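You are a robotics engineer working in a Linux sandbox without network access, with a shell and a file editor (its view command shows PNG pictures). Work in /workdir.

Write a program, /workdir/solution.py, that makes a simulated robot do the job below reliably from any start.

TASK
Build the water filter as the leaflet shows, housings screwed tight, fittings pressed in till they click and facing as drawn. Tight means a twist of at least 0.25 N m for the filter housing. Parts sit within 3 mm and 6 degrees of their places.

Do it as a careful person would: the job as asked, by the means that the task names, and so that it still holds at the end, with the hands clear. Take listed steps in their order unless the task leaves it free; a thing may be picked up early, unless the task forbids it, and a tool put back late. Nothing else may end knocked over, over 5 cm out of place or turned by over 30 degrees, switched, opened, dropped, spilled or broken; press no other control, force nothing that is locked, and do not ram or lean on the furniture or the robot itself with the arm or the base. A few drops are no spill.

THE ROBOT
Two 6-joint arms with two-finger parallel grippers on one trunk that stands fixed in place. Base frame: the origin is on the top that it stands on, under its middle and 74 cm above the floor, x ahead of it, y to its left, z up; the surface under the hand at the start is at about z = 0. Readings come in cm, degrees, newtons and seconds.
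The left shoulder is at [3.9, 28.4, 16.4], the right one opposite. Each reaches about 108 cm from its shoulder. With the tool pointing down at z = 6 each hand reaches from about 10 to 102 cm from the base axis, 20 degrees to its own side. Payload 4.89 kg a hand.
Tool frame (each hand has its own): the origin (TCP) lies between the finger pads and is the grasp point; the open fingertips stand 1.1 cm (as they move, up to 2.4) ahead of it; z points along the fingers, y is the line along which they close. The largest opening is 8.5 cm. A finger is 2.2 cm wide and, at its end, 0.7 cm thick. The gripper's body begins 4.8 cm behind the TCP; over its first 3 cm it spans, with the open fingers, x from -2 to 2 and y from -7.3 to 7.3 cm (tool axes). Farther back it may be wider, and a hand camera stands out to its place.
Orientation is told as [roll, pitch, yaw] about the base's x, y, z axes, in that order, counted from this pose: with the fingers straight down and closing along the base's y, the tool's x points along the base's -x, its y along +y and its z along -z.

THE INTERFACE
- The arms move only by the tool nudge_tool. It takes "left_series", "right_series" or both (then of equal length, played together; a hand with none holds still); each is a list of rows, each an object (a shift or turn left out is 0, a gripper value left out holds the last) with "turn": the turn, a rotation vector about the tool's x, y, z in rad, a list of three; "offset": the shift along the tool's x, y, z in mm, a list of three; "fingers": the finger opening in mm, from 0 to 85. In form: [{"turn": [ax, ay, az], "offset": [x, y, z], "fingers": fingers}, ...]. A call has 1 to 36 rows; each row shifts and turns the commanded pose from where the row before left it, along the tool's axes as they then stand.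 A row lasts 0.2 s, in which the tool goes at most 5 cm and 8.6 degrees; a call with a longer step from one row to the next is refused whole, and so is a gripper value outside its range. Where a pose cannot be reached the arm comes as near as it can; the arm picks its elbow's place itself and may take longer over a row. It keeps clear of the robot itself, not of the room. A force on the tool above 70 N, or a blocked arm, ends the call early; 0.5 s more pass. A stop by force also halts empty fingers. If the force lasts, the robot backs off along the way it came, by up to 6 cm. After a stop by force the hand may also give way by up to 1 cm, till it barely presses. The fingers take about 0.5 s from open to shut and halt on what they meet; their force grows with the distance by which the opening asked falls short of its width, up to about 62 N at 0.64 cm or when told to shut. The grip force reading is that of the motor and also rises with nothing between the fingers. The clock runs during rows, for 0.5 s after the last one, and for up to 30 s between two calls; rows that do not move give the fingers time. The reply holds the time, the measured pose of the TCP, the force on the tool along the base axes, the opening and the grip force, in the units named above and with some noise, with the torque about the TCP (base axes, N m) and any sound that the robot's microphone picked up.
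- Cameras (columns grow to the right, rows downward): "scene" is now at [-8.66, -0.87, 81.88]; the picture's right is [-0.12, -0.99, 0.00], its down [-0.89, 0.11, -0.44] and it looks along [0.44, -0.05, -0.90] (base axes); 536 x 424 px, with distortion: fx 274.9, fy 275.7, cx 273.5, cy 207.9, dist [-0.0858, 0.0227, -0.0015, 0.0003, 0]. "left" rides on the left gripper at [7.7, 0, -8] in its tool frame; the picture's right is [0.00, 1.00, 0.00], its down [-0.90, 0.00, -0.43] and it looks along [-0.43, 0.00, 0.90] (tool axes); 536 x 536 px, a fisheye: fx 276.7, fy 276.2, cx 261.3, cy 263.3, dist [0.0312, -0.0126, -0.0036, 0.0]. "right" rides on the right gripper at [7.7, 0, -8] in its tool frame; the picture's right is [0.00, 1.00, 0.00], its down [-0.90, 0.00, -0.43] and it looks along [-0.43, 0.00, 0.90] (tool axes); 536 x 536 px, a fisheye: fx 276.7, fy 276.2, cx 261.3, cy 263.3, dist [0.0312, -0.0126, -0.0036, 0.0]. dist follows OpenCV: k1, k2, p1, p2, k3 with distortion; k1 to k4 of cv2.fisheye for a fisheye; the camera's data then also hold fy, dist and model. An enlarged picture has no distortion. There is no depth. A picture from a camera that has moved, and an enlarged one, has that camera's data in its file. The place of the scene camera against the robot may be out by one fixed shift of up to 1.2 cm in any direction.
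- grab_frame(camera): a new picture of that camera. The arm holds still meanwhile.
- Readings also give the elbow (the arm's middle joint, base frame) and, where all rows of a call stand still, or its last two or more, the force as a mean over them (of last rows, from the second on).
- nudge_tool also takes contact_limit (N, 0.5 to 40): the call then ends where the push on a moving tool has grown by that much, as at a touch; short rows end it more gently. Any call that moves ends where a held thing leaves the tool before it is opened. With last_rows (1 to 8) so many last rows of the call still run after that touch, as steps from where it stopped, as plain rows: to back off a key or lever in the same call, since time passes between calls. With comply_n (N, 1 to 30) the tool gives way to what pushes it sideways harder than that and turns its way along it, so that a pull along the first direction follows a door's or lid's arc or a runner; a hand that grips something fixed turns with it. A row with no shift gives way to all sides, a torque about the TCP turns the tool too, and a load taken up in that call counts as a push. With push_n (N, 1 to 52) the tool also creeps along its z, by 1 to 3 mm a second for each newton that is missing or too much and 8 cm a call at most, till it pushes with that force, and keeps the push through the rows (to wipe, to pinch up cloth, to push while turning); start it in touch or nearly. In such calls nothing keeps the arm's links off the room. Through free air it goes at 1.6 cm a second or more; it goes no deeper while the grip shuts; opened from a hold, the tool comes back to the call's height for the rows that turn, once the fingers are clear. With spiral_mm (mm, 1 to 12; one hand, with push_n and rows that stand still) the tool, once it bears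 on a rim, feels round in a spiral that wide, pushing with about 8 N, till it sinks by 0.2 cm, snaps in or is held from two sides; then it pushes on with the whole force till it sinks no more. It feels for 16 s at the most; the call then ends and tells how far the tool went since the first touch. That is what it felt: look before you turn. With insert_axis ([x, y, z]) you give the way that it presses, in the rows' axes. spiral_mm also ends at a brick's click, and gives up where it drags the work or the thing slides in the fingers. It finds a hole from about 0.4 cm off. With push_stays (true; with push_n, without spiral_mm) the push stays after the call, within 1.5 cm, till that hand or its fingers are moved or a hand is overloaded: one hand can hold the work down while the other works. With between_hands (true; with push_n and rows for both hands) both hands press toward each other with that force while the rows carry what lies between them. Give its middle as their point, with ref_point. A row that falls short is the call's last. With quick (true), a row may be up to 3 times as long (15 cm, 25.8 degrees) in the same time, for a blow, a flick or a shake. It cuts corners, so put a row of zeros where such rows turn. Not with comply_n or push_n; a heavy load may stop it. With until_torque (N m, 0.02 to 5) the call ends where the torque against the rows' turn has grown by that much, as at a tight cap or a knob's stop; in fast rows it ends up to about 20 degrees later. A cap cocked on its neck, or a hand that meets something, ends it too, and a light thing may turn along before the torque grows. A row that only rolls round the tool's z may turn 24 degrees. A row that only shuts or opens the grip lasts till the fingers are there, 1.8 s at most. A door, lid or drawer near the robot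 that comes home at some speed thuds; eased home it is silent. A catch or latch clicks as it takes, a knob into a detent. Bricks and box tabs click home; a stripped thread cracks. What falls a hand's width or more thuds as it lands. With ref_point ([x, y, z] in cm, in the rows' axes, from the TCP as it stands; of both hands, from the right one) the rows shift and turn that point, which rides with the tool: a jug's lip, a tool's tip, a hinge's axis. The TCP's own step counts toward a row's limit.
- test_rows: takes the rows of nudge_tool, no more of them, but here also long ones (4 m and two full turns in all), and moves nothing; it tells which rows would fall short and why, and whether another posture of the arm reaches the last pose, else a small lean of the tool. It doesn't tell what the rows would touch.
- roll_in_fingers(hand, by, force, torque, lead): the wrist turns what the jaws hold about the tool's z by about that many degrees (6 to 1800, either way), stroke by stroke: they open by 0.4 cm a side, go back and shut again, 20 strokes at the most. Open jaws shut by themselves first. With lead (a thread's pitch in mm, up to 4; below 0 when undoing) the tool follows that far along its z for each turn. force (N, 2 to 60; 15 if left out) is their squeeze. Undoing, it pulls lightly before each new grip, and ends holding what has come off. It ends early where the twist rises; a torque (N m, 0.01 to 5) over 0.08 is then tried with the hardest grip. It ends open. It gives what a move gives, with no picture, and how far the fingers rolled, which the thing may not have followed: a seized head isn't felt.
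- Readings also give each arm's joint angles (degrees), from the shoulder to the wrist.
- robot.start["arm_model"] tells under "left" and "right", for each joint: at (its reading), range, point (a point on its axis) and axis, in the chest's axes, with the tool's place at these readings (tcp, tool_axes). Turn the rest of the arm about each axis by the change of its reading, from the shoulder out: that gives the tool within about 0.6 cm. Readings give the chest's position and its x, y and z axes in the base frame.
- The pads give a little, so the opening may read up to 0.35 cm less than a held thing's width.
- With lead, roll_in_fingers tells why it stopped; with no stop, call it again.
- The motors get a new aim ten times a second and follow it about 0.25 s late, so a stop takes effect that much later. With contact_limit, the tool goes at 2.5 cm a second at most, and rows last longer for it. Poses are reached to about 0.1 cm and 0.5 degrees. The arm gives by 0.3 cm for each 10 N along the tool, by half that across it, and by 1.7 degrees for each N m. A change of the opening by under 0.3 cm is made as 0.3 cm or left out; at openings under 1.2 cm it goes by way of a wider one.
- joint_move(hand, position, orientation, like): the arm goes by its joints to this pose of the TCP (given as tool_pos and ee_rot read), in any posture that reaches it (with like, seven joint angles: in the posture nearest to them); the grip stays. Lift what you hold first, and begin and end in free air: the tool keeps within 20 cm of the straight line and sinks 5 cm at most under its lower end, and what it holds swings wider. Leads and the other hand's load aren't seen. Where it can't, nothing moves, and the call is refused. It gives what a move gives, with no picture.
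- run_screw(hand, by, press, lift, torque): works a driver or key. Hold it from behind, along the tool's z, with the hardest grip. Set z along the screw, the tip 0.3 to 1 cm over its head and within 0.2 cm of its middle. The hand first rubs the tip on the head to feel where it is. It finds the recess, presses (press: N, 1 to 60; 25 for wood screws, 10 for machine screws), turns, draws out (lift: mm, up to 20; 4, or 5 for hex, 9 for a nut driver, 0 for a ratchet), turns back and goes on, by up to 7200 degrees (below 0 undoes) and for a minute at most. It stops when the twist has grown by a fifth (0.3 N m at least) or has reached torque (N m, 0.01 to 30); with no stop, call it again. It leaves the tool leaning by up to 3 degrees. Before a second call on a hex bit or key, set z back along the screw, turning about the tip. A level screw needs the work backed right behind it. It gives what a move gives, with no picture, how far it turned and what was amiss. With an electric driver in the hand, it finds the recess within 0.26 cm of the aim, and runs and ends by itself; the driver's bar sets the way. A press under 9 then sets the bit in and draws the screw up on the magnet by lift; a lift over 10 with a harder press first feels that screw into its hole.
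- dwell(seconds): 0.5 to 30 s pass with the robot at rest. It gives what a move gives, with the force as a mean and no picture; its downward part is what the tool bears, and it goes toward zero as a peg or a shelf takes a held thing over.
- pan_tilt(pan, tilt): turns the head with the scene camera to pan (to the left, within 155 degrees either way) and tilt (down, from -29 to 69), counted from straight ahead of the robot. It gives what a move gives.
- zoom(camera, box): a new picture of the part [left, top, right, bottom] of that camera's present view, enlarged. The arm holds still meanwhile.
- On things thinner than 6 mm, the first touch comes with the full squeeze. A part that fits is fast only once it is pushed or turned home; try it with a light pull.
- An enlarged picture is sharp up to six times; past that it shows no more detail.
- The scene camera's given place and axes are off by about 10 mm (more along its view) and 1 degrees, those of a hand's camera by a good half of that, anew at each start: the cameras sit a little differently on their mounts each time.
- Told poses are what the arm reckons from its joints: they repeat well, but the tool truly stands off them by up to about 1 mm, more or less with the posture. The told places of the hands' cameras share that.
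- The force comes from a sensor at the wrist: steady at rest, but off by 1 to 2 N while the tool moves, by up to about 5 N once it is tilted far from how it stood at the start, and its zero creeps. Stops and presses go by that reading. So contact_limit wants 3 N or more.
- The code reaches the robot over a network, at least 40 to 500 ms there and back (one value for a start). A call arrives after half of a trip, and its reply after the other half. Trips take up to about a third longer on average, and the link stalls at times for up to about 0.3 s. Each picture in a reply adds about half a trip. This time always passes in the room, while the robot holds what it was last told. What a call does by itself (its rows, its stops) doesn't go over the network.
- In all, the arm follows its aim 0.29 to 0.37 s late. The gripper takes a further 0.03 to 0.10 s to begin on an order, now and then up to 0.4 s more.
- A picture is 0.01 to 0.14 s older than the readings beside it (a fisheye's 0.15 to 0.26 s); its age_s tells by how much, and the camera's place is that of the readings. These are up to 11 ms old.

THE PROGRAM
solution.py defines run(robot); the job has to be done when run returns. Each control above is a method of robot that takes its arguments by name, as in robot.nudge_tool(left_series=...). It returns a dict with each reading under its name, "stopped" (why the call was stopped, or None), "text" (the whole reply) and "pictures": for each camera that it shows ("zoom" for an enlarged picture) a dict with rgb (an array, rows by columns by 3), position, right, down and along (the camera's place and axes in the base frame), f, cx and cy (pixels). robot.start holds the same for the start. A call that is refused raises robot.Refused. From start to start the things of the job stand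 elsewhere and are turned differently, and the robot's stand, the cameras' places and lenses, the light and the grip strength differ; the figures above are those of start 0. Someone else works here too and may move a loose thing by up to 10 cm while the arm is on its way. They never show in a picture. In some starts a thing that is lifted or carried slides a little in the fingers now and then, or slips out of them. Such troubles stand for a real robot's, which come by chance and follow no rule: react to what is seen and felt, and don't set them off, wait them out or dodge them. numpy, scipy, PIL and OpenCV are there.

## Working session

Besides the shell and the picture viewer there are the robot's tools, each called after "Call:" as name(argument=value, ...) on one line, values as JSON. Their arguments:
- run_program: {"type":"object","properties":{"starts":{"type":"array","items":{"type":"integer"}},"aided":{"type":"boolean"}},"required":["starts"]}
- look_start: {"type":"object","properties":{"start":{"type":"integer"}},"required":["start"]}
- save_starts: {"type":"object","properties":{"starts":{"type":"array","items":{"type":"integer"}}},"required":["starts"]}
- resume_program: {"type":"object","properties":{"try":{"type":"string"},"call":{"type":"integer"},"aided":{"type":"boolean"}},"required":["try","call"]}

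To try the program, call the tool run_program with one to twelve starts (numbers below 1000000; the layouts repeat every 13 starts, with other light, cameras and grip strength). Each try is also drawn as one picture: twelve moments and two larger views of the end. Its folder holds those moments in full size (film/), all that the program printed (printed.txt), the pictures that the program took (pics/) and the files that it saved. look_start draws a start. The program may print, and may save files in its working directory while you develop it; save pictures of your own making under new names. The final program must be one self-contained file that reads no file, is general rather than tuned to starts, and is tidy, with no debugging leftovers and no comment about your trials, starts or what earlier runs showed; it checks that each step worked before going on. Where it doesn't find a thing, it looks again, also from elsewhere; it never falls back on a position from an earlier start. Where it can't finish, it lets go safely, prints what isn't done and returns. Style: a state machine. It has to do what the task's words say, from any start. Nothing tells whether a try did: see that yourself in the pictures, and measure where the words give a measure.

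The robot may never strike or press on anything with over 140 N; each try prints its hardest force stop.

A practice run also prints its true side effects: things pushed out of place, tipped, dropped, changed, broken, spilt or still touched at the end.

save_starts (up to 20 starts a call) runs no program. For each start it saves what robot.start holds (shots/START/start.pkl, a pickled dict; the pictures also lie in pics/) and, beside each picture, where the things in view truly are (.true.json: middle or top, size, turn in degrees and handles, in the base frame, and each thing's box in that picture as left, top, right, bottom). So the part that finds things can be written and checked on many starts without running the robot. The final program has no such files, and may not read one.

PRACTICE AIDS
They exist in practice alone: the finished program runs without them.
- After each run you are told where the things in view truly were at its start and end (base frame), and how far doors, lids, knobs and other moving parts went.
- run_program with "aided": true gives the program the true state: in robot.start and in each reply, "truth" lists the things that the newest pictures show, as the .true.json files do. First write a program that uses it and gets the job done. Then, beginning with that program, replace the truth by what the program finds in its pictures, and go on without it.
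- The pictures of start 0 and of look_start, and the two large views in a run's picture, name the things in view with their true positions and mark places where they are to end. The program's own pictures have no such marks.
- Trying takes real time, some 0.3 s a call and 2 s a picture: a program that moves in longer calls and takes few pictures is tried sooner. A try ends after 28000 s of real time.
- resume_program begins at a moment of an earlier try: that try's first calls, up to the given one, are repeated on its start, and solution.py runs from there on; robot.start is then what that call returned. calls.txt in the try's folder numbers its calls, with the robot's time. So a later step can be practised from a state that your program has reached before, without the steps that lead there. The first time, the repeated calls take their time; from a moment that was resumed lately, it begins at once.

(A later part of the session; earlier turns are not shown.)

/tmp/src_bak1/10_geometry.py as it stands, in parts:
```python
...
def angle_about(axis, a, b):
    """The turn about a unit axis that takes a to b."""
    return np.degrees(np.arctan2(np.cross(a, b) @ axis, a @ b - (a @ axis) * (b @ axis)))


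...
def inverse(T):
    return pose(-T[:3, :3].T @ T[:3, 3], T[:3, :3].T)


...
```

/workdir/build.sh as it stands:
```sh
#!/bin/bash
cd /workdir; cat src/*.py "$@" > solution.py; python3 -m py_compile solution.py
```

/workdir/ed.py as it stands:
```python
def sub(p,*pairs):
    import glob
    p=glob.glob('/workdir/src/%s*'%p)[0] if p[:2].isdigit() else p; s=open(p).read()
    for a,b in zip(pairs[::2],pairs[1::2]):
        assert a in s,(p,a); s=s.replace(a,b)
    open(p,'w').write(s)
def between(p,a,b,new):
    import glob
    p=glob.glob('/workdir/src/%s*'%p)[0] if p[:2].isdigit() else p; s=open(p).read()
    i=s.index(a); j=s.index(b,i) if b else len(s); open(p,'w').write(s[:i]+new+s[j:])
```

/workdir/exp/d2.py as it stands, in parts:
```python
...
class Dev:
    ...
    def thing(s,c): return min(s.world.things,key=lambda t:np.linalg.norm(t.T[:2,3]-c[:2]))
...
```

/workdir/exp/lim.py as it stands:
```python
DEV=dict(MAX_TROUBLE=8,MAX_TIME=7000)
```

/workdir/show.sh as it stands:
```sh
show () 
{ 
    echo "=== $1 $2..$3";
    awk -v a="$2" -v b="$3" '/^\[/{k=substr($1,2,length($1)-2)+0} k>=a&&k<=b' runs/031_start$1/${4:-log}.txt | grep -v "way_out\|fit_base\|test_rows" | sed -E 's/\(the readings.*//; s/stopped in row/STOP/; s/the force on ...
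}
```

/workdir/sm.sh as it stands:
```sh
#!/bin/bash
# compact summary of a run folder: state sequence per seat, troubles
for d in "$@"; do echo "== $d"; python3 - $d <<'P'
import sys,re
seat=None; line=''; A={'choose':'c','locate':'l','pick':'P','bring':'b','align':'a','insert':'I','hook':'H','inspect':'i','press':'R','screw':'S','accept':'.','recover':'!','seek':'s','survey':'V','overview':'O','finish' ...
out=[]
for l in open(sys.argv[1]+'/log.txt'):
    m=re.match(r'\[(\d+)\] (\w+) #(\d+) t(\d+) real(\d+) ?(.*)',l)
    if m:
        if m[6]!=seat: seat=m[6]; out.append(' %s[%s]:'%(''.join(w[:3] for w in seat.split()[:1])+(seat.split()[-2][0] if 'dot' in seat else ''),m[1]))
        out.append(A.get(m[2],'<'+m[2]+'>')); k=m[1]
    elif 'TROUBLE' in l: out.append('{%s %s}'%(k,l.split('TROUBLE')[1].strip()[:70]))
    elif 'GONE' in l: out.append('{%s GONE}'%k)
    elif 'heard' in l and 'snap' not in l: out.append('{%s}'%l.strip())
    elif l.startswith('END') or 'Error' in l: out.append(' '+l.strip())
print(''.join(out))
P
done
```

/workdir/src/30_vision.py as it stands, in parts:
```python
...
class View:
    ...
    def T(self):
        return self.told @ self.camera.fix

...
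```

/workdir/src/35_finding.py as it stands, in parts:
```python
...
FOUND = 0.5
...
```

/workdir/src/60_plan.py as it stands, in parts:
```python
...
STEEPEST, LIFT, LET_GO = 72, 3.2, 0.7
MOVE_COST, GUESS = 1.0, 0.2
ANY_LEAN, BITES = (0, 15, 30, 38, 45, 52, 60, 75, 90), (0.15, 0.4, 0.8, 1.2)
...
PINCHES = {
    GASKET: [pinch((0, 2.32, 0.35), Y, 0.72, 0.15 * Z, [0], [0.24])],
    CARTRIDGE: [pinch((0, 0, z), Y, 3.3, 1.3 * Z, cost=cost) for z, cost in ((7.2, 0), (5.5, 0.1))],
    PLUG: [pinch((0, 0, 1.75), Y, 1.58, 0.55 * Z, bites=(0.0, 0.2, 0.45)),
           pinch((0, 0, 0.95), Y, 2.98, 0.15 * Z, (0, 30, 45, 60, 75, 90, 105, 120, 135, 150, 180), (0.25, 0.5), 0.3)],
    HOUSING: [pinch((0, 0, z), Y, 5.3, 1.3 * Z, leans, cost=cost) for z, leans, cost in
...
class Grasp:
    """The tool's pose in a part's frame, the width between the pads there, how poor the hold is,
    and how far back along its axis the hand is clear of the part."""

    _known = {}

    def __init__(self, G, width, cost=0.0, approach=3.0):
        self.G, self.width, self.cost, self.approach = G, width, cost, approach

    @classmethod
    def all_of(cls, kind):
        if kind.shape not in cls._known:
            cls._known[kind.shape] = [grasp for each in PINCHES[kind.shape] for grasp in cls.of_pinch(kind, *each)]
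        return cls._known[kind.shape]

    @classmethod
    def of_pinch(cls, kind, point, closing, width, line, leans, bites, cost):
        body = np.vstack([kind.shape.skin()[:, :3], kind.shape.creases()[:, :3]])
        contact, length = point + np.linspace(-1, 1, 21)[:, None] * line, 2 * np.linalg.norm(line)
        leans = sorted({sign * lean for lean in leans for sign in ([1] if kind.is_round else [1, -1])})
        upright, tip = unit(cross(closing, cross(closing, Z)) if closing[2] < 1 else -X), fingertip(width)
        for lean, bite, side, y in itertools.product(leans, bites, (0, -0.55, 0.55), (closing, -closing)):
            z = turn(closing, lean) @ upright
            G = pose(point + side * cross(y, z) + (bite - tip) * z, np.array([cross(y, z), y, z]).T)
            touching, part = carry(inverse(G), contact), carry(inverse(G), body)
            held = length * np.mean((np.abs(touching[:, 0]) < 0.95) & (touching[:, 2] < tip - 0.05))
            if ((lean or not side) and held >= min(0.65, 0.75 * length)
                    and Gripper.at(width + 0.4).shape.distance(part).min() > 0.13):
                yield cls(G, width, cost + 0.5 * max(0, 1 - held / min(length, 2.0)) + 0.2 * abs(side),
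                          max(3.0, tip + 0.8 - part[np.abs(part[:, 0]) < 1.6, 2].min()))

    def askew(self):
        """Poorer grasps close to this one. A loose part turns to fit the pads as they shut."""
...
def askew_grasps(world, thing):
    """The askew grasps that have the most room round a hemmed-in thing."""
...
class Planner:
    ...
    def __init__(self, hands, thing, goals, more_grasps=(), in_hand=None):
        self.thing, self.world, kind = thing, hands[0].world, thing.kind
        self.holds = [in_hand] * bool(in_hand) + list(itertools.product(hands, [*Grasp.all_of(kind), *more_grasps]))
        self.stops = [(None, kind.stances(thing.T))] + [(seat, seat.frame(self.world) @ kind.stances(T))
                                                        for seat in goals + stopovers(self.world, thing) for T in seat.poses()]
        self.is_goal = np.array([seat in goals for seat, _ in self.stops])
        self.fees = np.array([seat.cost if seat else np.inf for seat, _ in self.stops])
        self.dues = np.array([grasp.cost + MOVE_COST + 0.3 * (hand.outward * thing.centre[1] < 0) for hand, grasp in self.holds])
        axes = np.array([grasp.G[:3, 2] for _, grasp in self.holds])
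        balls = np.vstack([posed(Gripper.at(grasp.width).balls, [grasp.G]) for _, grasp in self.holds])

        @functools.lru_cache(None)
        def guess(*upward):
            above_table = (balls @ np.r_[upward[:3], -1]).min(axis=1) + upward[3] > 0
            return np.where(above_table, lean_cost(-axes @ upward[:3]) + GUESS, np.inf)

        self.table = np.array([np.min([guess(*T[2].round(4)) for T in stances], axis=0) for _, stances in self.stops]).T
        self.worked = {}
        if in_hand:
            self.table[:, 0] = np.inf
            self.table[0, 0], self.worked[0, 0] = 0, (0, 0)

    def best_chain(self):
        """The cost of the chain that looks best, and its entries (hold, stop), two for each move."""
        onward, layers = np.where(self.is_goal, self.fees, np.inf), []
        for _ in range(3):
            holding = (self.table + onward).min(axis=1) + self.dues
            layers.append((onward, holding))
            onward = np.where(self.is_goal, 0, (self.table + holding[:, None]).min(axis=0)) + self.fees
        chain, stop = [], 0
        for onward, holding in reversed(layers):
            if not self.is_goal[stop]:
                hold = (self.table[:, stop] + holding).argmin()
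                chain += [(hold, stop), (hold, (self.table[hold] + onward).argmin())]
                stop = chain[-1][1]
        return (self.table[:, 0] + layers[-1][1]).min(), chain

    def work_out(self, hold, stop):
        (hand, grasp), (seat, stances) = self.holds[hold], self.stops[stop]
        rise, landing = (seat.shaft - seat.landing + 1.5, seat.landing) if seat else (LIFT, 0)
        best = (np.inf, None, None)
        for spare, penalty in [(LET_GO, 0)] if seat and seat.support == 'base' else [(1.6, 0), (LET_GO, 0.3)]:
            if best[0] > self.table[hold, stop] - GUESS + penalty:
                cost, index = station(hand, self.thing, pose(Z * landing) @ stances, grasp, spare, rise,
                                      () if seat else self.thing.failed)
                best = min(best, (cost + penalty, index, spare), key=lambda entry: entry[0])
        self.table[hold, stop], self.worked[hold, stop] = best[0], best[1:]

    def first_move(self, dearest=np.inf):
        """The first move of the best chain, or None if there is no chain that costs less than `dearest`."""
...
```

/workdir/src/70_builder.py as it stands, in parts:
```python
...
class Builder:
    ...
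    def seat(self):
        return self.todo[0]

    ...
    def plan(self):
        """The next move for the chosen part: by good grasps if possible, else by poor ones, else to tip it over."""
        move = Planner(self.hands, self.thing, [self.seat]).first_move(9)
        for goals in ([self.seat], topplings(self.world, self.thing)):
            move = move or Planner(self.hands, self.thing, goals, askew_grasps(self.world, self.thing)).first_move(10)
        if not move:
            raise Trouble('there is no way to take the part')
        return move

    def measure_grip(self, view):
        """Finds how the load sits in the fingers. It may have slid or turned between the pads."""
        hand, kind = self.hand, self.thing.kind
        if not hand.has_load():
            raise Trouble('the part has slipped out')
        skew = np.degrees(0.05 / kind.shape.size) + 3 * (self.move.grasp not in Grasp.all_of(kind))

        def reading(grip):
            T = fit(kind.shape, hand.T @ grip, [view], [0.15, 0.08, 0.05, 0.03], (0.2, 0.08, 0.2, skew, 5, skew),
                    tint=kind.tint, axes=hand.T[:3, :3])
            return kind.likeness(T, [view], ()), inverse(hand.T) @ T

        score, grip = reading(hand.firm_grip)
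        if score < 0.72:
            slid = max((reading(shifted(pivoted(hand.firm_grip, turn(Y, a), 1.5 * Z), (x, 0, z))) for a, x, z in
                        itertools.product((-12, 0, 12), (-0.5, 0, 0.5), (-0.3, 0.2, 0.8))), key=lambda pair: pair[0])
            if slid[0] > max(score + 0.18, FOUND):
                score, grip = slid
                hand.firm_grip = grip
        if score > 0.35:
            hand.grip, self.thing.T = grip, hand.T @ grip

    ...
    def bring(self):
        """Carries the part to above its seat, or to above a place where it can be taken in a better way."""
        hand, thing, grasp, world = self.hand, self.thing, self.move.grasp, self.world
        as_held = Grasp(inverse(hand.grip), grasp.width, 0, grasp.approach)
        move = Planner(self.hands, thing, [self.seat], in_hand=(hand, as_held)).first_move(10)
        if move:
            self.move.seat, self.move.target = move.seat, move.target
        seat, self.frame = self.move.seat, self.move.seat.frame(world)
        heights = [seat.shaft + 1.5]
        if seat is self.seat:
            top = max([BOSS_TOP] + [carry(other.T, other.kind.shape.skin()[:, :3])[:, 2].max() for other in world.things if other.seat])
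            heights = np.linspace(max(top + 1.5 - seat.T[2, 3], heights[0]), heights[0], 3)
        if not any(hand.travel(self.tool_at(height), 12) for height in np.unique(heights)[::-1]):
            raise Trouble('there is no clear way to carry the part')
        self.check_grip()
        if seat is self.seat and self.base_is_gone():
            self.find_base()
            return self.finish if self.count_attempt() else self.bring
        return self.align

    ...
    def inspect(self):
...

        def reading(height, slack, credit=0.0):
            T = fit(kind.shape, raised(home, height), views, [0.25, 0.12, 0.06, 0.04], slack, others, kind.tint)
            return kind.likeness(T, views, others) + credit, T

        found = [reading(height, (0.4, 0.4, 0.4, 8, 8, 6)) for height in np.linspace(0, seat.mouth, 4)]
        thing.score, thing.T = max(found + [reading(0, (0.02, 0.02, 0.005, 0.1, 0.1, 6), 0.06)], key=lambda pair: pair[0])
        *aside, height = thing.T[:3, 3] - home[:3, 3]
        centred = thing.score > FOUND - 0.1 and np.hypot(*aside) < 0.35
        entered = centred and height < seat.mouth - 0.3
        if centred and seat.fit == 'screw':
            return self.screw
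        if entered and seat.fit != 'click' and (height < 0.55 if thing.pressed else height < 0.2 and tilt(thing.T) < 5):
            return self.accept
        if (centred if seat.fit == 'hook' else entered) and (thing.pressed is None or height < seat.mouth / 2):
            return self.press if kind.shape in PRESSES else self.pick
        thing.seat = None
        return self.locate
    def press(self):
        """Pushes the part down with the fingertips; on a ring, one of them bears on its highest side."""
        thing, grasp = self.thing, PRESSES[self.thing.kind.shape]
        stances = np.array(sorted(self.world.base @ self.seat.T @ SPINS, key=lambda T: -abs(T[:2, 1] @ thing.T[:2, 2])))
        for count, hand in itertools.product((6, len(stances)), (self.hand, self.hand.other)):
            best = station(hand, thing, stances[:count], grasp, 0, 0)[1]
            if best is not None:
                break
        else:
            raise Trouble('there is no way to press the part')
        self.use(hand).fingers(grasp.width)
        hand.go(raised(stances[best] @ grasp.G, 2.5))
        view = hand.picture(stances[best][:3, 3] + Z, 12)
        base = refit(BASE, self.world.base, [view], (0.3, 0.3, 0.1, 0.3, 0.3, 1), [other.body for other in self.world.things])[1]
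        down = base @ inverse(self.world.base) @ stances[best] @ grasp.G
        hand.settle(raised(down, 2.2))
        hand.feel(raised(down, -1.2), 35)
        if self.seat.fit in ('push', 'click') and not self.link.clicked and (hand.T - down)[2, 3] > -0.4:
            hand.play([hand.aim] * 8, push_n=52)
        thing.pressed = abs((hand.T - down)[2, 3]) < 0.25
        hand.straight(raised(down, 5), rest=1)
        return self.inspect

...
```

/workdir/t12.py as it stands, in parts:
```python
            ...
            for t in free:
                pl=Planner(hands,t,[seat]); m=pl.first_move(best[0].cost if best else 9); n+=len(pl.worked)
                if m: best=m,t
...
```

```bash
cd /workdir; python3 - <<'E'
from ed import *
sub('70',
"itertools.product((-12, 0, 12), (-0.5, 0, 0.5), (-0.3, 0.2, 0.8))), key=lambda pair: pair[0])",
"itertools.product((-12, 0, 12), (-0.5, 0, 0.5), np.linspace(-0.3, 1.8, 5))), key=lambda pair: pair[0])",
"as_held = Grasp(inverse(hand.grip), grasp.width, 0, grasp.approach)",
"as_held = Grasp(inverse(hand.grip), grasp.width, 0, grasp.approach, grasp.is_sure)",
"in_hand=(hand, as_held)).first_move(10)","in_hand=(hand, as_held)).first_move(12)",
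"[self.seat]).first_move(9)","[self.seat]).first_move(11)",
"askew_grasps(self.world, self.thing)).first_move(10)","askew_grasps(self.world, self.thing)).first_move(12)",
"""        centred = thing.score > FOUND - 0.1 and np.hypot(*aside) < 0.35
""","""        faces_right = kind.is_round or abs(angle_about(Z, home[:3, 0], thing.T[:3, 0])) < 4
        centred = thing.score > FOUND - 0.1 and np.hypot(*aside) < 0.35 and faces_right
""",
"push_n=52","push_n=48")
sub('60',
"MOVE_COST, GUESS = 1.0, 0.2","MOVE_COST, UNSURE_COST, GUESS = 1.0, 2.5, 0.2",
'''    and how far back along its axis the hand is clear of the part."""
''','''    and how far back along its axis the hand is clear of the part.

    A sure grasp, which is one by the part's first pinch, holds it true enough to click it in."""
''',
"""cost=0.0, approach=3.0):
        self.G, self.width, self.cost, self.approach = G, width, cost, approach
""","""cost=0.0, approach=3.0, is_sure=False):
        self.G, self.width, self.cost, self.approach, self.is_sure = G, width, cost, approach, is_sure
""",
"""            cls._known[kind.shape] = [grasp for each in PINCHES[kind.shape] for grasp in cls.of_pinch(kind, *each)]
""","""            cls._known[kind.shape] = [grasp for k, each in enumerate(PINCHES[kind.shape])
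                                      for grasp in cls.of_pinch(kind, k == 0, *each)]
""",
"def of_pinch(cls, kind, point,","def of_pinch(cls, kind, is_sure, point,",
"2].min()))\n\n    def askew","2].min()), is_sure)\n\n    def askew",
"""        axes = np.array([grasp.G[:3, 2] for _, grasp in self.holds])
""","""        self.extras = UNSURE_COST * np.outer([not grasp.is_sure for _, grasp in self.holds],
                                             [seat in goals and seat.fit == 'click' for seat, _ in self.stops])
        axes = np.array([grasp.G[:3, 2] for _, grasp in self.holds])
""",
)
between('60',"        onward, layers = np.where","    def work_out",'''        table, onward, layers = self.table + self.extras, np.where(self.is_goal, self.fees, np.inf), []
        for _ in range(3):
            holding = (table + onward).min(axis=1) + self.dues
            layers.append((onward, holding))
            onward = np.where(self.is_goal, 0, (table + holding[:, None]).min(axis=0)) + self.fees
        chain, stop = [], 0
        for onward, holding in reversed(layers):
            if not self.is_goal[stop]:
                hold = (table[:, stop] + holding).argmin()
                chain += [(hold, stop), (hold, (table[hold] + onward).argmin())]
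                stop = chain[-1][1]
        return (table[:, 0] + layers[-1][1]).min(), chain

''')
E
./build.sh exp/dev.py exp/lim.py; head -20 pv.py; grep -n "def angle_about" -A8 src/10_geometry.py; sed -i 's/best\[0\].cost if best else 9/best[0].cost if best else 11/' t12.py; (time python3 t12.py 13 14 15 16 17 18 19 > /tmp/a.txt &  python3 t12.py 20 21 22 23 24 25 > /tmp/b.txt; wait); cat /tmp/a.txt /tmp/b.txt
```

```text
# offline: survey data -> views
from ov import *
import types
STARTS=[13,14,15,16,17,18,19,20,21,22,23,24,25,27]
def load(start):
    D=pickle.load(open(glob.glob('runs/02[23]_start%d/log.pkl'%start)[-1],'rb')); st=D['start']
    w=World(); link=Link(types.SimpleNamespace(start=st)); H={h:Hand(link,h,w) for h in('left','right')}; H['left'].other=H['right']; H['right'].other=H['left']
    cams={h:a.camera for h,a in H.items()}; cams['scene']=Camera('scene',st['pictures']['scene']); V={}
    for e in D['log']:
        link.readings=e['readings']; v=View(cams[e['cam']],e['pic'],H['left'].pieces()+H['right'].pieces()); V.setdefault((e['cam'],e['tag']),[]).append(v)
        if e['cam']!='scene': v.tool=H[e['cam']].T; v.w=H[e['cam']].width
    return st,cams,V,w,H
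def ready(start):
    st,cams,V,w,H=load(start); R=pickle.load(open('cache/cal%d.pkl'%start,'rb'))
    for h in H: cams[h].fix=R['fix'+h]; cams[h].white=R['white'+h]; w.boards[h]=R['board'+h]
    w.base=R['baseleft']
    if 'leaflet' not in R:
        v=V['scene','scene'][3]; C=search(LEAFLET,'any',[flat_pose(0,0,y)@pose(R=turn(Y,30)) for y in range(-30,31,3)],grid((44,-35),(72,35),.9),[v],.7,6)
        C=[fit(LEAFLET,T,[v],[.8,.4,.2],(2,2,.3,.5,3,5)) for T in C]; R['leaflet']=shifted(max(C,key=lambda T:agreement(LEAFLET,T,[v],reach=.2)[0]),w.base[:3,3]-R['scene_base'][:3,3]); pickle.dump(R,open('cache/cal%d.pkl'%start,'wb'))
    w.leaflet=R["leaflet"]; w.set_room(); return st,V,w,H
34:def angle_about(axis, a, b):
35-    """The turn about a unit axis that takes a to b."""
36-    return np.degrees(np.arctan2(cross(a, b) @ axis, a @ b - (a @ axis) * (b @ axis)))
37-
38-
39-def swing(a, b):
40-    """The smallest rotation that takes direction a to direction b."""
41-    axis = cross(a, b)
42-    return turn(axis if np.linalg.norm(axis) > 1e-9 else across(a), angle(a, b))
== 13 0
  gauge    4s n1037 [90] r c6.7 4/0 z3.0 w6.1>table [90] r c4.4 45/44 z5.3 w3.8>holder [0] r c1.0 0/0 z5.7 w1.7>
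  elbow    3s n489 [91] r c6.1 4/0 z2.1 w4.2>table [90] r c4.2 45/45 z4.1 w4.1>holder [0] r c1.5 0/0 z4.5 w2.0>
== 14 1
  housing  1s n229 [104] r c2.9 46/59 z8.8 w5.3>
  housing  5s n915 [89] r c4.6 30/0 z8.2 w5.3>table [90] r c2.4 45/44 z9.1 w5.3>
  housing  3s n463 [89] r c4.6 15/0 z8.2 w5.3>table [90] r c2.4 45/44 z9.1 w5.3>
  gauge    5s n1085 [90] r c6.7 14/14 z0.6 w1.3>table [90] r c4.5 45/50 z5.2 w3.8>holder [0] r c1.1 0/0 z5.7 w1.7>
  elbow    2s n434 [93] r c6.1 6/0 z3.6 w4.1>table [90] r c4.4 45/44 z4.1 w4.1>holder [0] r c1.5 0/0 z5.2 w2.0>
== 15 2
  housing  2s n443 [89] r c3.3 40/59 z6.9 w5.3>
  gauge    1s n262 [90] r c4.6 45/44 z5.3 w3.8>holder [0] r c1.1 0/0 z5.7 w1.7>
== 16 3
  housing  2s n395 [89] r c3.2 41/59 z6.1 w5.3>
  elbow    2s n534 [88] l c6.6 17/14 z3.0 w4.1>table [90] r c4.3 45/45 z4.1 w4.1>holder [0] r c1.5 0/0 z4.5 w2.0>
== 17 4
  black ca 3s n335 [89] l c3.3 32/60 z8.3 w3.3>
  gauge    1s n279 [89] r c4.7 44/50 z5.2 w3.8>holder [0] r c1.2 0/0 z5.7 w1.7>
  elbow    1s n145 [87] r c4.9 42/45 z4.1 w4.1>holder [0] r c1.4 0/0 z4.5 w2.0>
== 18 5
  housing  2s n347 [89] r c3.1 32/60 z6.1 w5.3>
  gauge    1s n277 [90] r c4.5 44/50 z5.2 w3.8>holder [0] r c1.0 0/0 z5.7 w1.7>
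  elbow    6s n980 [89] r c6.4 8/14 z2.1 w4.2>table [90] r c4.5 45/44 z4.1 w4.1>holder [0] r c1.5 0/0 z4.5 w2.0>
== 19 6
  gauge    5s n1185 [90] r c6.5 47/62 z4.9 w3.8>holder [0] l c1.5 0/0 z5.7 w1.7>
  elbow    6s n1074 [89] r c6.3 6/0 z3.0 w4.1>table [90] r c4.6 45/45 z4.1 w4.1>holder [0] l c1.8 0/0 z5.2 w2.0>
== 20 7
  plug     1s n136 [121] l c5.1 21/64 z0.9 w3.0>table [41] r c1.5 26/15 z3.9 w1.6>
  gauge    5s n966 [89] r c5.8 0/0 z1.2 w1.3>table [90] r c4.1 45/44 z5.3 w3.8>holder [0] r c1.0 0/0 z5.7 w1.7>
  elbow    3s n567 [88] r c6.0 4/0 z3.6 w4.1>table [90] r c4.2 45/45 z4.1 w4.1>holder [0] r c1.5 0/0 z4.5 w2.0>
== 21 8
  housing  3s n420 [90] r c4.4 15/0 z8.2 w5.3>table [90] r c2.4 45/44 z9.1 w5.3>
  gauge    4s n937 [89] r c6.3 0/0 z3.0 w6.1>table [90] r c4.1 38/52 z5.1 w3.8>holder [0] r c1.2 0/0 z5.7 w1.7>
  elbow    3s n432 [88] r c5.9 13/14 z3.5 w4.1>table [90] l c4.4 59/29 z4.5 w4.1>holder [0] r c1.4 0/0 z4.5 w2.0>
== 22 9
  housing  4s n892 [90] r c3.5 33/59 z5.9 w5.3>
  gauge    1s n275 [91] r c4.6 46/50 z5.2 w3.8>holder [0] r c1.1 0/0 z5.7 w1.7>
  elbow    3s n258 ASKEW [89] r c5.6 30/60 z3.7 w4.2>holder [0] r c1.4 0/0 z4.5 w2.0>
== 23 10
  housing  1s n378 [99] r c4.3 9/0 z8.2 w5.3>table [90] r c2.3 45/45 z9.1 w5.3>
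  gauge    1s n390 [89] r c5.2 46/62 z4.9 w3.8>holder [0] r c1.0 0/0 z5.7 w1.7>
  elbow    2s n444 [88] l c6.5 10/14 z2.1 w4.2>table [90] r c4.2 45/45 z4.1 w4.1>holder [0] r c1.4 0/0 z4.5 w2.0>
== 24 11
  gauge    12s n2644 [0] r c6.3 62/62 z5.4 w3.8>holder [0] r c1.2 0/0 z5.7 w1.7>
== 25 12
  gauge    4s n913 [91] r c6.3 16/14 z3.0 w6.1>table [90] r c4.1 38/52 z5.1 w3.8>holder [0] r c1.1 0/0 z5.7 w1.7>
  elbow    3s n511 [87] r c6.1 5/0 z3.0 w1.6>table [90] r c4.1 45/45 z4.1 w4.1>holder [0] r c1.4 0/0 z4.5 w2.0>
real	1m15.361s
user	1m14.619s
sys	0m0.152s
```

```bash
cd /workdir; for d in runs/030_start* runs/031_start*; do echo "$d: $(grep -E 'first_move (elbow|gauge)' $d/log.txt | grep -v 'gcost0.00 lean[0-9]* open[0-9.]* -> XX' | awk '{printf "%s:%s,%s,%s>%s ", substr($2,1,1), $6,$8,$9,$11}' | sed 's/open[0-9.]*//g')"; done; ls runs/031_start72; cat runs/031_start72/printed.txt | tail -5
```

```text
runs/030_start53: g:w3.78,lean1,>table g:w3.78,lean1,>table g:w3.78,lean30,>gauge g:w3.78,lean30,>table g:w3.78,lean46,>gauge g:w3.78,lean46,>gauge e:w4.08,lean21,>table e:w4.08,lean21,>table e:w4.08,lean30,>holder e:w4.08,lean30,>holder e:w2.00,lean0,>elbow e:w2.00,lean0,>elbow 
runs/030_start57: g:w3.78,lean45,>holder g:w3.78,lean45,>holder g:w1.70,lean0,>gauge g:w1.70,lean0,>gauge e:w4.20,lean9,>table e:w4.20,lean9,>table e:w4.08,lean45,>holder e:w4.08,lean45,>holder e:w2.00,lean0,>elbow e:w2.00,lean0,>elbow 
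runs/030_start58: g:w3.78,lean1,>table g:w3.78,lean1,>table g:w3.78,lean45,>gauge g:w3.78,lean45,>gauge e:w4.08,lean6,>table e:w4.08,lean6,>table e:w4.08,lean29,>holder e:w4.08,lean29,>holder e:w4.08,lean38,>holder e:w4.08,lean38,>holder e:w2.00,lean0,>elbow e:w2.00,lean0,>elbow 
runs/030_start59: 
runs/030_start60: 
runs/030_start61: g:w3.78,lean45,>holder g:w3.78,lean46,>holder g:w1.70,lean0,>gauge g:w1.70,lean0,>gauge e:w1.58,lean1,>table e:w1.58,lean24,>table e:w1.58,lean24,>table e:w4.08,lean38,>holder e:w4.08,lean38,>holder e:w2.00,lean0,>elbow e:w2.00,lean0,>elbow e:w2.00,lean1,>elbow e:w4.08,lean0,>holder e:w4.08,lean0,>holder e:w2.00,lean0,>elbow e:w2.00,lean0,>elbow e:w2.00,lean1,>elbow e:w2.00,lean0,>elbow e:w2.00,lean0,>elbow e:w2.00,lean2,>elbow e:w2.00,lean0,>elbow e:w2.00,lean0,>elbow e:w2.00,lean1,>elbow e:w2.00,lean0,>elbow e:w2.00,lean0,>elbow e:w2.00,lean1,>elbow e:w2.00,lean0,>elbow e:w2.00,lean0,>elbow 
runs/030_start62: g:w3.78,lean44,>holder g:w3.78,lean45,>holder g:w1.70,lean0,>gauge g:w1.70,lean0,>gauge e:w4.20,lean10,>table e:w4.20,lean9,>table e:w4.08,lean59,>holder e:w4.08,lean59,>holder e:w2.00,lean0,>elbow e:w2.00,lean1,>elbow 
runs/031_start63: g:w3.78,lean63,>holder g:w3.78,lean63,>holder g:w1.70,lean0,>gauge g:w1.70,lean0,>gauge e:w2.00,lean15,>elbow e:w2.00,lean15,>elbow 
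runs/031_start64: g:w6.09,lean14,>table g:w6.09,lean14,>table g:w3.78,lean60,>gauge g:w3.78,lean60,>gauge e:w1.58,lean6,>table e:w1.58,lean5,>table e:w4.08,lean37,>holder e:w4.08,lean37,>holder e:w2.00,lean3,>elbow e:w2.00,lean4,>elbow 
runs/031_start65: g:w6.09,lean1,>table g:w6.09,lean1,>table g:w3.78,lean45,>gauge g:w3.78,lean45,>gauge e:w4.20,lean8,>table e:w4.20,lean7,>table e:w4.08,lean31,>holder e:w4.08,lean31,>holder e:w2.00,lean0,>elbow e:w2.00,lean0,>elbow 
runs/031_start66: g:w3.78,lean0,>table g:w3.78,lean0,>table g:w3.78,lean46,>gauge g:w3.78,lean1,>table g:w3.78,lean1,>table g:w3.78,lean45,>gauge g:w3.78,lean46,>gauge e:w4.08,lean17,>table e:w4.08,lean17,>table e:w4.08,lean29,>holder e:w4.08,lean29,>holder e:w2.00,lean0,>elbow e:w2.00,lean0,>elbow 
runs/031_start67: g:w3.78,lean52,>holder g:w3.78,lean52,>holder g:w1.70,lean3,>gauge g:w1.70,lean3,>gauge e:w2.00,lean15,>elbow e:w2.00,lean15,>elbow 
runs/031_start68: g:w1.70,lean15,>gauge g:w1.70,lean15,>gauge e:w4.08,lean17,>table e:w4.08,lean17,>table e:w4.08,lean37,>holder e:w4.08,lean37,>holder e:w2.00,lean0,>elbow e:w2.00,lean0,>elbow 
runs/031_start69: g:w3.78,lean42,>gauge g:w3.78,lean42,>gauge e:w4.08,lean44,>holder e:w4.08,lean44,>holder e:w2.00,lean0,>elbow e:w2.00,lean0,>elbow 
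runs/031_start71: g:w3.78,lean1,>table g:w3.78,lean1,>table g:w3.78,lean45,>gauge g:w3.78,lean45,>gauge e:w4.08,lean6,>table e:w4.08,lean6,>table e:w4.08,lean37,>holder e:w4.08,lean37,>holder e:w4.20,lean54,>table e:w4.20,lean54,>table e:w4.08,lean30,>holder e:w4.08,lean30,>holder e:w2.00,lean0,>elbow e:w2.00,lean0,>elbow 
runs/031_start72: g:w3.78,lean31,>gauge g:w3.78,lean31,>table g:w3.78,lean45,>gauge g:w3.78,lean45,>gauge e:w4.08,lean5,>table e:w4.08,lean6,>table e:w4.08,lean37,>holder e:w4.08,lean37,>holder e:w2.00,lean0,>elbow e:w2.00,lean0,>elbow 
calls.txt
detail.txt
film
film.png
log.txt
my
pics
printed.txt
solution.py
start.pkl
states.pkl
The filter is built.
END todo 0 troubles 2 real 3143
```

```bash
cd /workdir; ./sm.sh runs/031_start*; source show.sh; show 66 163 168; show 69 175 180; show 71 89 94
```

```text
== runs/031_start63
 gasw[0]:OVsclPbaHriRi. gasb[14]:clPbaHriRi. gasg[26]:clPbaHriRi. whiw[38]:clPbaIri. blab[48]:clPbaIri. greg[58]:clPbaIri. pluw[68]:clPbaIuri. plub[79]:clPbaIuri. plug[90]:clPbaIuri. houw[101]:clPbaIriS. houb[112]:clPbaIriS. houg[123]:clPbaIriS. gau[134]:clPbaIrclPbaIuri. elb[152]:clPbaIuriRi. kno[165]:clPbaIuri. col[176]:clPbaIri. spo[186]:clPbaIuri. [197]:F END todo 0 troubles 0 t1538 real2759
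== runs/031_start64
 gasw[0]:OVsclPbaHriRi. gasb[14]:clPbaHriRi. gasg[26]:cl{28 GONE}ssclPbaHriRi. whiw[42]:clPbaIri. blab[52]:clPbaIri. greg[62]:clPbaIri. pluw[72]:clPbaIuri. plub[83]:clPbaIuri. plug[94]:clPbaIuri. houw[105]:clPbaIriS. houb[116]:clPbaIriS. houg[127]:clPbaIriS. gau[138]:clPbaIrclPbaIuri. elb[156]:clPbaIrclPbaIrclPbaIuri. kno[181]:clPbaIuri. col[192]:clPbaIri. spo[202]:clPbaIuri. [213]:F END todo 0 troubles 0 t1492 real2665
== runs/031_start65
 gasw[0]:OVsclPbaHriRi. gasb[14]:clPbaHriRi. gasg[26]:clPbaHriRi. whiw[38]:clPbaIri. blab[48]:clPbaIri. greg[58]:clPbaIri. pluw[68]:clPbaIuri. plub[79]:clPbaIuri. plug[90]:clPbaIuri. houw[101]:clPbaIriS. houb[112]:clPbaIriS. houg[123]:clPbaIriS. gau[134]:clPbaIrclPbaIuri. elb[152]:clPbaIrclPbaIrclPbaIuri. kno[177]:clPbaIuri. col[188]:clPbaIri. spo[198]:clPbaIuri. [209]:F END todo 0 troubles 0 t1552 real2704
== runs/031_start66
 gasw[0]:OVsclPbaHriRi. gasb[14]:clPbaHriRi. gasg[26]:clPbaHriRi. whiw[38]:clPb{42 the move ended early: stopped in row 6 (left hand): the held thing lef}!ssclPbaIri. blab[55]:clPbaIri. greg[65]:clPbaIri. pluw[75]:clPbaIuri. plub[86]:clPbaIuri. plug[97]:clPbaIuri. houw[108]:clPbaIriS. houb[119]:clPbaIrclPbaIriS. houg[137]:clPbaIrclPbaIriS. gau[155]:clPbaIrclP{165 the part is no longer where it was}!clssclPbaIrclPbaIuri. elb[188]:clPbaIrclPbaIrclPbaIuriRi. kno[215]:clPbaIuri. col[226]:clPbaIri. spo[236]:clPbaIuri. [247]:F END todo 0 troubles 2 t2184 real3514
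== runs/031_start67
 gasw[0]:OVsclPbaHriRi. gasb[14]:clPbaHriRi. gasg[26]:clPbaHriRi. whiw[38]:clPbaIri. blab[48]:clPbaIri. greg[58]:clPbaIri. pluw[68]:clPbaIuri. plub[79]:clPbaIuri. plug[90]:clPbaIuri. houw[101]:clPbaIriS. houb[112]:clPbaIriS. houg[123]:clPbaIriS. gau[134]:clPbaIrclPbaIuri. elb[152]:clPbaIuri. kno[163]:clPbaIuri. col[174]:clPbaIri. spo[184]:clPbaIuri. [195]:F END todo 0 troubles 0 t1638 real2821
== runs/031_start68
 gasw[0]:OVsclPbaHriRi. gasb[14]:clPb{18 the move ended early: stopped in row 5 (left hand): the held thing lef}!ssclPbaHriRi. gasg[33]:clPbaH{39 the hand met something while taking aim}!iRilPbaHriRi. whiw[54]:clPbaIri. blab[64]:clPbaIri. greg[74]:clPbaIrilPbaIri. pluw[91]:clPbaIuri. plub[102]:clPbaIuri. plug[113]:clPbaIuri. houw[124]:clPbaIriS. houb[135]:clssssssclPbaIriS. houg[154]:clPbaIrclPbaIriS. gau[172]:clPbaIuri. elb[183]:clPbaIrclPbaIrclPbaIuri. kno[208]:clPbaIuriRi. col[221]:clPbaIri. spo[231]:clPbaIuri. [242]:F END todo 0 troubles 2 t2064 real3455
== runs/031_start69
 gasw[0]:OVsclPbaHriRi. gasb[14]:clPbaHriRi. gasg[26]:clPbaHriRi. whiw[38]:clPbaIri. blab[48]:clPbaIri. greg[58]:clPbaIri. pluw[68]:clPbaIuri. plub[79]:clPbaIuri. plug[90]:clPbaIuri. houw[101]:clPbaIriS. houb[112]:clPbaIriS. houg[123]:clPbaIriS. gau[134]:clPbaIuri. elb[145]:clPbaIrclPbaIuri. kno[163]:clPbaIuri. col[174]:clP{177 the part is no longer where it was}!clPbaIri. spo[188]:clPbaIuri. [199]:F END todo 0 troubles 1 t1451 real2696
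== runs/031_start71
 gasw[0]:OVsclPbaHriRi. gasb[14]:clPbaHriRi. gasg[26]:clPbaHriRi. whiw[38]:clPbaIri. blab[48]:clPb{52 the move ended early: stopped in row 8 (left hand): the held thing lef}!ilssclPbaIri. greg[67]:clPbaIri. pluw[77]:clPbaIuri. plub[88]:clP{91 the part is no longer where it was}!clssclPbaIuri. plug[107]:clPbaIuri. houw[118]:clPbaIriS. houb[129]:clPbaIriS. houg[140]:clPb{heard thud #711}{144 the move ended early: stopped in row 8 (right hand): the held thing le}!ssclP{150 the part has slipped out}!ssclPbaIriS. gau[164]:clPbaIrclPbaIuri. elb[182]:clPbaIrclPb{heard thud #961}{193 the move ended early: stopped in row 26 (right hand): the held thing l}!ssclPbaIrclPbaIrclPbaIuri. kno[221]:clPbaIuri. col[232]:clPbaIri. spo[242]:clPbaIuri. [253]:F END todo 0 troubles 5 t2211 real3552
== runs/031_start72
 gasw[0]:OVsclPbaHriRi. gasb[14]:clPbaHriRi. gasg[26]:clPbaHriRi. whiw[38]:clPbaIri. blab[48]:clPbaIri. greg[58]:clPba{63 the part met something on its way down}!ba{66 the part met something on its way down}!clPbaIri. pluw[77]:clPbaIuri. plub[88]:clPbaIuri. plug[99]:clPbaIrclPbaIuri. houw[117]:clPbaIriS. houb[128]:clPbaIriS. houg[139]:clPbaIriS. gau[150]:clPbaIrclPbaIuriRi. elb[170]:clPbaIrclPbaIrclPbaIuri. kno[195]:clPbaIuri. col[206]:clPbaIrii. spo[217]:clPbaIuri. [228]:F END todo 0 troubles 2 t1786 real3143
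=== 66 163..168
[163] choose #803 t1547 real2666 gauge
[164] locate #803 t1547 real2666 gauge
      detect ['gauge'] any=(False,)
          gauge 0.86 [ 42.57 -12.5    0.97] t91.2 y-117 | true [44.1, -9.9, 0.9] t90 y150.0 err [0.   0.03 0.  ] (3.4s)
[165] pick #814 t1564 real2685 gauge
      first_move gauge n10 3.10 right w3.78 gcost0.52 lean46 open5.4 -> gauge lean45 
      fit in pick moved [-0.01  0.    0.  ] [0. 0. 0.] agree 0.07 vis 1.00 0.06 | true [34.7, -12.2, 0.9] t90 y148.0 err [9.4  2.33 0.  ]
  !!! TROUBLE the part is no longer where it was
[166] recover #819 t1579 real2697 gauge
[167] choose #822 t1585 real2701 gauge
[168] locate #822 t1585 real2701 gauge
      detect ['gauge'] any=(False,) (3.0s)
      detect ['gauge'] any=(True,) (4.0s)
=== 69 175..180
[175] choose #844 t1302 real2499 collar
[176] locate #844 t1302 real2499 collar
      detect ['collar'] any=(False,)
          collar 0.88 [ 29.08 -42.59   1.8 ] t0.0 y0 | true [29.2, -42.8, 2.3] t0 y-90.0 err [-0.12  0.21 -0.02] 
[177] pick #850 t1308 real2507 collar
      first_move collar n50 2.17 left w3.30 gcost0.07 lean0 open4.9 -> collar lean0 
      fit in pick moved [ 0.03  0.04 -0.  ] [-0.  0. -0.] agree 0.37 vis 0.86 0.37 | true [29.2, -42.8, 2.3] t0 y-90.0 err [-0.09  0.26 -0.03]
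  !!! TROUBLE the part is no longer where it was
[178] recover #858 t1327 real2524 collar
[179] choose #861 t1331 real2527 collar
[180] locate #861 t1331 real2527 collar
      detect ['collar'] any=(False,)
          collar 0.89 [ 29.15 -42.57   1.8 ] t0.0 y0 | true [29.2, -42.8, 2.3] t0 y-90.0 err [-0.05  0.23 -0.03] 
=== 71 89..94
[89] choose #416 t696 real1222 plug at the black dot
      first_move plug n2 1.11 left w1.58 gcost0.07 lean0 open3.2 -> plug at the black dot lean0 
      first_move plug n0 None 
[90] locate #416 t696 real1222 plug at the black dot
      detect ['plug'] any=(False,)
          plug 0.91 [34.35 40.35  1.  ] t0.0 y-80 | true [34.5, 40.5, 2.2] t0 y94.0 err [-0.15 -0.15 -0.05] 
[91] pick #422 t707 real1237 plug at the black dot
      first_move plug n2 1.09 left w1.58 gcost0.07 lean0 open3.2 -> plug at the black dot lean0 
      fit in pick moved [ 0.08  0.08 -0.  ] [-0.  0. -0.] agree 0.16 vis 1.00 0.06 | true [38.8, 36.9, 2.2] t0 y94.0 err [-4.37  3.53 -0.05]
  !!! TROUBLE the part is no longer where it was
[92] recover #427 t717 real1248 plug at the black dot
[93] choose #430 t722 real1252 plug at the black dot
      first_move plug n2 1.10 left w1.58 gcost0.07 lean0 open3.2 -> plug at the black dot lean0 
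      first_move plug n0 None 
[94] locate #430 t722 real1252 plug at the black dot
      detect ['plug'] any=(False,) 
      detect ['plug'] any=(True,) 
```

```bash
cd /workdir; source show.sh; show 71 143 156 log 170; show 71 150 151 detail 200; show 68 135 145 log 170
```

```text
=== 71 143..156
[143] pick #699 t1205 real2121 housing at the green dot
      first_move housing n3 2.37 right w5.30 gcost0.00 lean45 open6.9 -> housing at the green dot lean45 
      fit in pick moved [ 0.03  0.   -0.  ] [ 0.1 -0.   0.4] agree 0.62 vis 1.00 0.62 | true [38.0, -27.0, 3.7] t90 y-34.0 err [0.12 0.19 0.05]
      measure_grip 0.64 d[-0.02  0.01  0.07] r[-0.3 -0.1  0.2] w5.32 at [ 35.03 -30.68   7.02] t90.3 y37 | true [38.0, -27.0, 6.9] t90 y30.0 err [0.2  0.19 0.1 ] 
[144] bring #709 t1225 real2144 housing at the green dot
      first_move housing n2 1.70 right w5.30 gcost0.00 lean135 open5.3 -> housing at the green dot lean45 
      heard thud #711
  !!! TROUBLE the move ended early: STOP 8 (right hand): the held thing left the tool; the commanded pose is now the measured one
[145] recover #711 t1228 real2151 housing at the green dot
[146] seek #714 t1234 real2155 housing at the green dot
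      detect ['housing'] any=(False,)
          housing 0.67 [ 32.91 -21.05   2.77] t90.4 y175 | true [37.6, -19.7, 2.7] t90 y106.0 err [0.11 0.04 0.03] (4.5s)
      detect [] any=(True,) 
[147] seek #723 t1244 real2171 housing at the green dot
[148] choose #723 t1244 real2171 housing at the green dot
[149] locate #723 t1244 real2171 housing at the green dot
      detect ['housing'] any=(False,)
          housing 0.62 [ 32.93 -20.9    2.77] t90.5 y166 | true [37.6, -19.7, 2.7] t90 y106.0 err [0.14 0.13 0.02] (2.1s)
      detect ['housing'] any=(True,)
          housing 0.62 [ 32.93 -20.9    2.77] t90.5 y166 | true [37.6, -19.7, 2.7] t90 y106.0 err [0.14 0.13 0.02] 
[150] pick #732 t1261 real2191 housing at the green dot
      first_move housing n150 2.80 right w5.30 gcost0.19 lean34 open6.9 -> housing at the green dot lean60 
      fit in pick moved [0.04 0.04 0.  ] [-0.   0.   0.2] agree 0.63 vis 1.00 0.63 | true [37.6, -19.7, 2.7] t90 y106.0 err [0.18 0.17 0.03]
  !!! TROUBLE the part has slipped out
[151] recover #742 t1282 real2224 housing at the green dot
[152] seek #745 t1288 real2236 housing at the green dot
      detect ['housing'] any=(False,)
          housing 0.66 [ 32.62 -21.86   2.75] t89.5 y20 | true [37.3, -20.2, 2.7] t90 y110.0 err [0.01 0.06 0.1 ] (4.5s)
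      detect [] any=(True,) 
[153] seek #754 t1298 real2254 housing at the green dot
[154] choose #754 t1298 real2254 housing at the green dot
[155] locate #754 t1298 real2254 housing at the green dot
      detect ['housing'] any=(False,)
          housing 0.62 [ 32.71 -21.86   2.83] t90.1 y-78 | true [37.3, -20.2, 2.7] t90 y110.0 err [0.11 0.05 0.12] (2.1s)
      detect ['housing'] any=(True,)
          housing 0.62 [ 32.71 -21.86   2.83] t90.1 y-102 | true [37.3, -20.2, 2.7] t90 y110.0 err [0.11 0.04 0.12] 
[156] pick #763 t1314 real2276 housing at the green dot
      first_move housing n256 3.01 right w5.30 gcost0.46 lean41 open6.9 -> housing at the green dot lean52 
      fit in pick moved [ 0.08  0.07 -0.  ] [-0.   0.   0.3] agree 0.62 vis 1.00 0.62 | true [37.3, -20.2, 2.7] t90 y110.0 err [0.19 0.12 0.12]
      measure_grip 0.61 d[-0.08 -0.02  0.02] r[ 0.3  0.1 -0.4] w5.41 at [ 32.76 -21.76   5.94] t90.1 y-69 | true [37.2, -20.2, 5.9] t90 y110.0 err [0.25 0.17 0.03] 
=== 71 150..151
[150] pick #732 t1261 real2191 housing at the green dot
      first_move housing n150 2.80 right w5.30 gcost0.19 lean34 open6.9 -> housing at the green dot lean60 
   #733 nudge r n1  f69.0 -> [46.12, -23.14, 16.68] [32.1, 0.0, 52.2] w6.95 g0 F[0.1, -0.7, -0.1] M[0.1, 0.05, -0.03]  
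   #735 nudge r n2  f -> [45.46, -21.87, 13.82] [30.2, 10.6, 44.6] w6.95 g0 F[0.8, -0.8, 0.1] M[0.1, 0.1, -0.03]  
   #736 nudge r n6 {'contact_limit': 12} f -> [43.97, -19.17, 7.48] [17.0, 29.6, 23.7] w6.95 g0 F[-0.3, -1.0, -0.3] M[0.14, -0.02, -0.08]  
   #737 zoom right [129, 69, 415, 354]
      fit in pick moved [0.04 0.04 0.  ] [-0.   0.   0.2] agree 0.63 vis 1.00 0.63 | true [37.6, -19.7, 2.7] t90 y106.0 err [0.18 0.17 0.03]
   #738 nudge r n8 {'contact_limit': 6} f -> [41.84, -18.85, 4.26] [17.0, 29.6, 23.7] w6.95 g0 F[0.1, -0.7, 0.2] M[0.12, -0.03, -0.04]  
   #739 nudge r n2  f -> [41.96, -18.84, 4.24] [17.0, 29.5, 23.7] w6.95 g0 F[-0.3, -0.8, 0.2] M[0.12, -0.07, -0.07]  
   #740 nudge r n1  f45.5 -> [41.97, -18.85, 4.26] [17.0, 29.5, 23.7] w5.44 g45 F[-0.1, -1.3, 0.3] M[0.17, -0.03, -0.09]  
   #741 nudge r n5  f -> [42.13, -19.04, 7.57] [16.5, 29.5, 23.5] w4.52 g2 F[1.7, -3.9, 0.0] M[0.05, 0.01, -0.06] STOP 5 (right hand): the held thing left the tool; the commanded pose is now the measu
   #742 zoom right [106, 65, 447, 405]
  !!! TROUBLE the part has slipped out
[151] recover #742 t1282 real2224 housing at the green dot
   #743 nudge r n3  f -> [42.13, -19.04, 7.57] [16.5, 29.5, 23.5] w4.52 g2 F[1.8, -3.8, 0.3] M[0.04, 0.0, -0.05]  
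   #744 nudge r n1  f61.400000000000006 -> [42.04, -18.92, 7.56] [17.0, 29.2, 23.7] w6.21 g0 F[-0.1, -1.3, 0.1] M[0.16, -0.03, -0.1]  
   #745 nudge r n6  f -> [44.24, -19.26, 10.88] [17.0, 29.2, 23.7] w6.21 g0 F[0.1, -1.2, -0.7] M[0.15, 0.04, -0.11]  
=== 68 135..145
[135] sight #640 t1044 real1808 housing at the black dot
      follow_base True 0.84 [25.52 -2.09 -0.01] t0.0 y-147 | true [25.4, -2.2] y-147.0 
[136] choose #646 t1050 real1815 housing at the black dot
      first_move housing n10 2.47 right w5.30 gcost0.00 lean40 open6.9 -> housing at the black dot lean52 
      first_move housing n0 None 
[137] locate #646 t1050 real1816 housing at the black dot
      detect ['housing'] any=(False,) (2.2s)
      detect ['housing'] any=(True,) 
[138] seek #655 t1062 real1834 housing at the black dot
      detect ['housing'] any=(False,) (3.8s)
      detect ['housing'] any=(True,) (6.2s)
[139] seek #664 t1077 real1861 housing at the black dot
      detect ['housing'] any=(False,) (3.7s)
      detect ['housing'] any=(True,) (5.7s)
[140] seek #673 t1098 real1889 housing at the black dot
      detect ['housing'] any=(False,) (4.5s)
      detect ['housing'] any=(True,) (6.9s)
[141] seek #682 t1118 real1918 housing at the black dot
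      detect ['housing'] any=(False,) (4.3s)
      detect ['housing'] any=(True,) (7.7s)
[142] seek #691 t1140 real1950 housing at the black dot
      detect ['housing'] any=(False,)
          housing 0.74 [  5.46 -61.42   2.71] t90.4 y119 | true [7.8, -65.8, 2.7] t90 y29.0 err [ 0.15  0.05 -0.02] (4.0s)
      detect [] any=(True,) 
[143] seek #700 t1167 real1977 housing at the black dot
[144] choose #700 t1167 real1977 housing at the black dot
      first_move housing n395 3.22 right w5.30 gcost0.28 lean41 open6.9 -> housing at the black dot lean60 
      first_move housing n288 None 
[145] locate #700 t1167 real1980 housing at the black dot
      detect ['housing'] any=(False,)
          housing 0.64 [ 50.47 -23.41   3.68] t89.6 y-170 | true [45.5, -24.2, 3.7] t90 y0.0 err [0.03 0.02 0.01] (2.2s)
      detect ['housing'] any=(True,)
          housing 0.64 [ 50.47 -23.41   3.68] t89.6 y-175 | true [45.5, -24.2, 3.7] t90 y0.0 err [0.03 0.02 0.01] 
```

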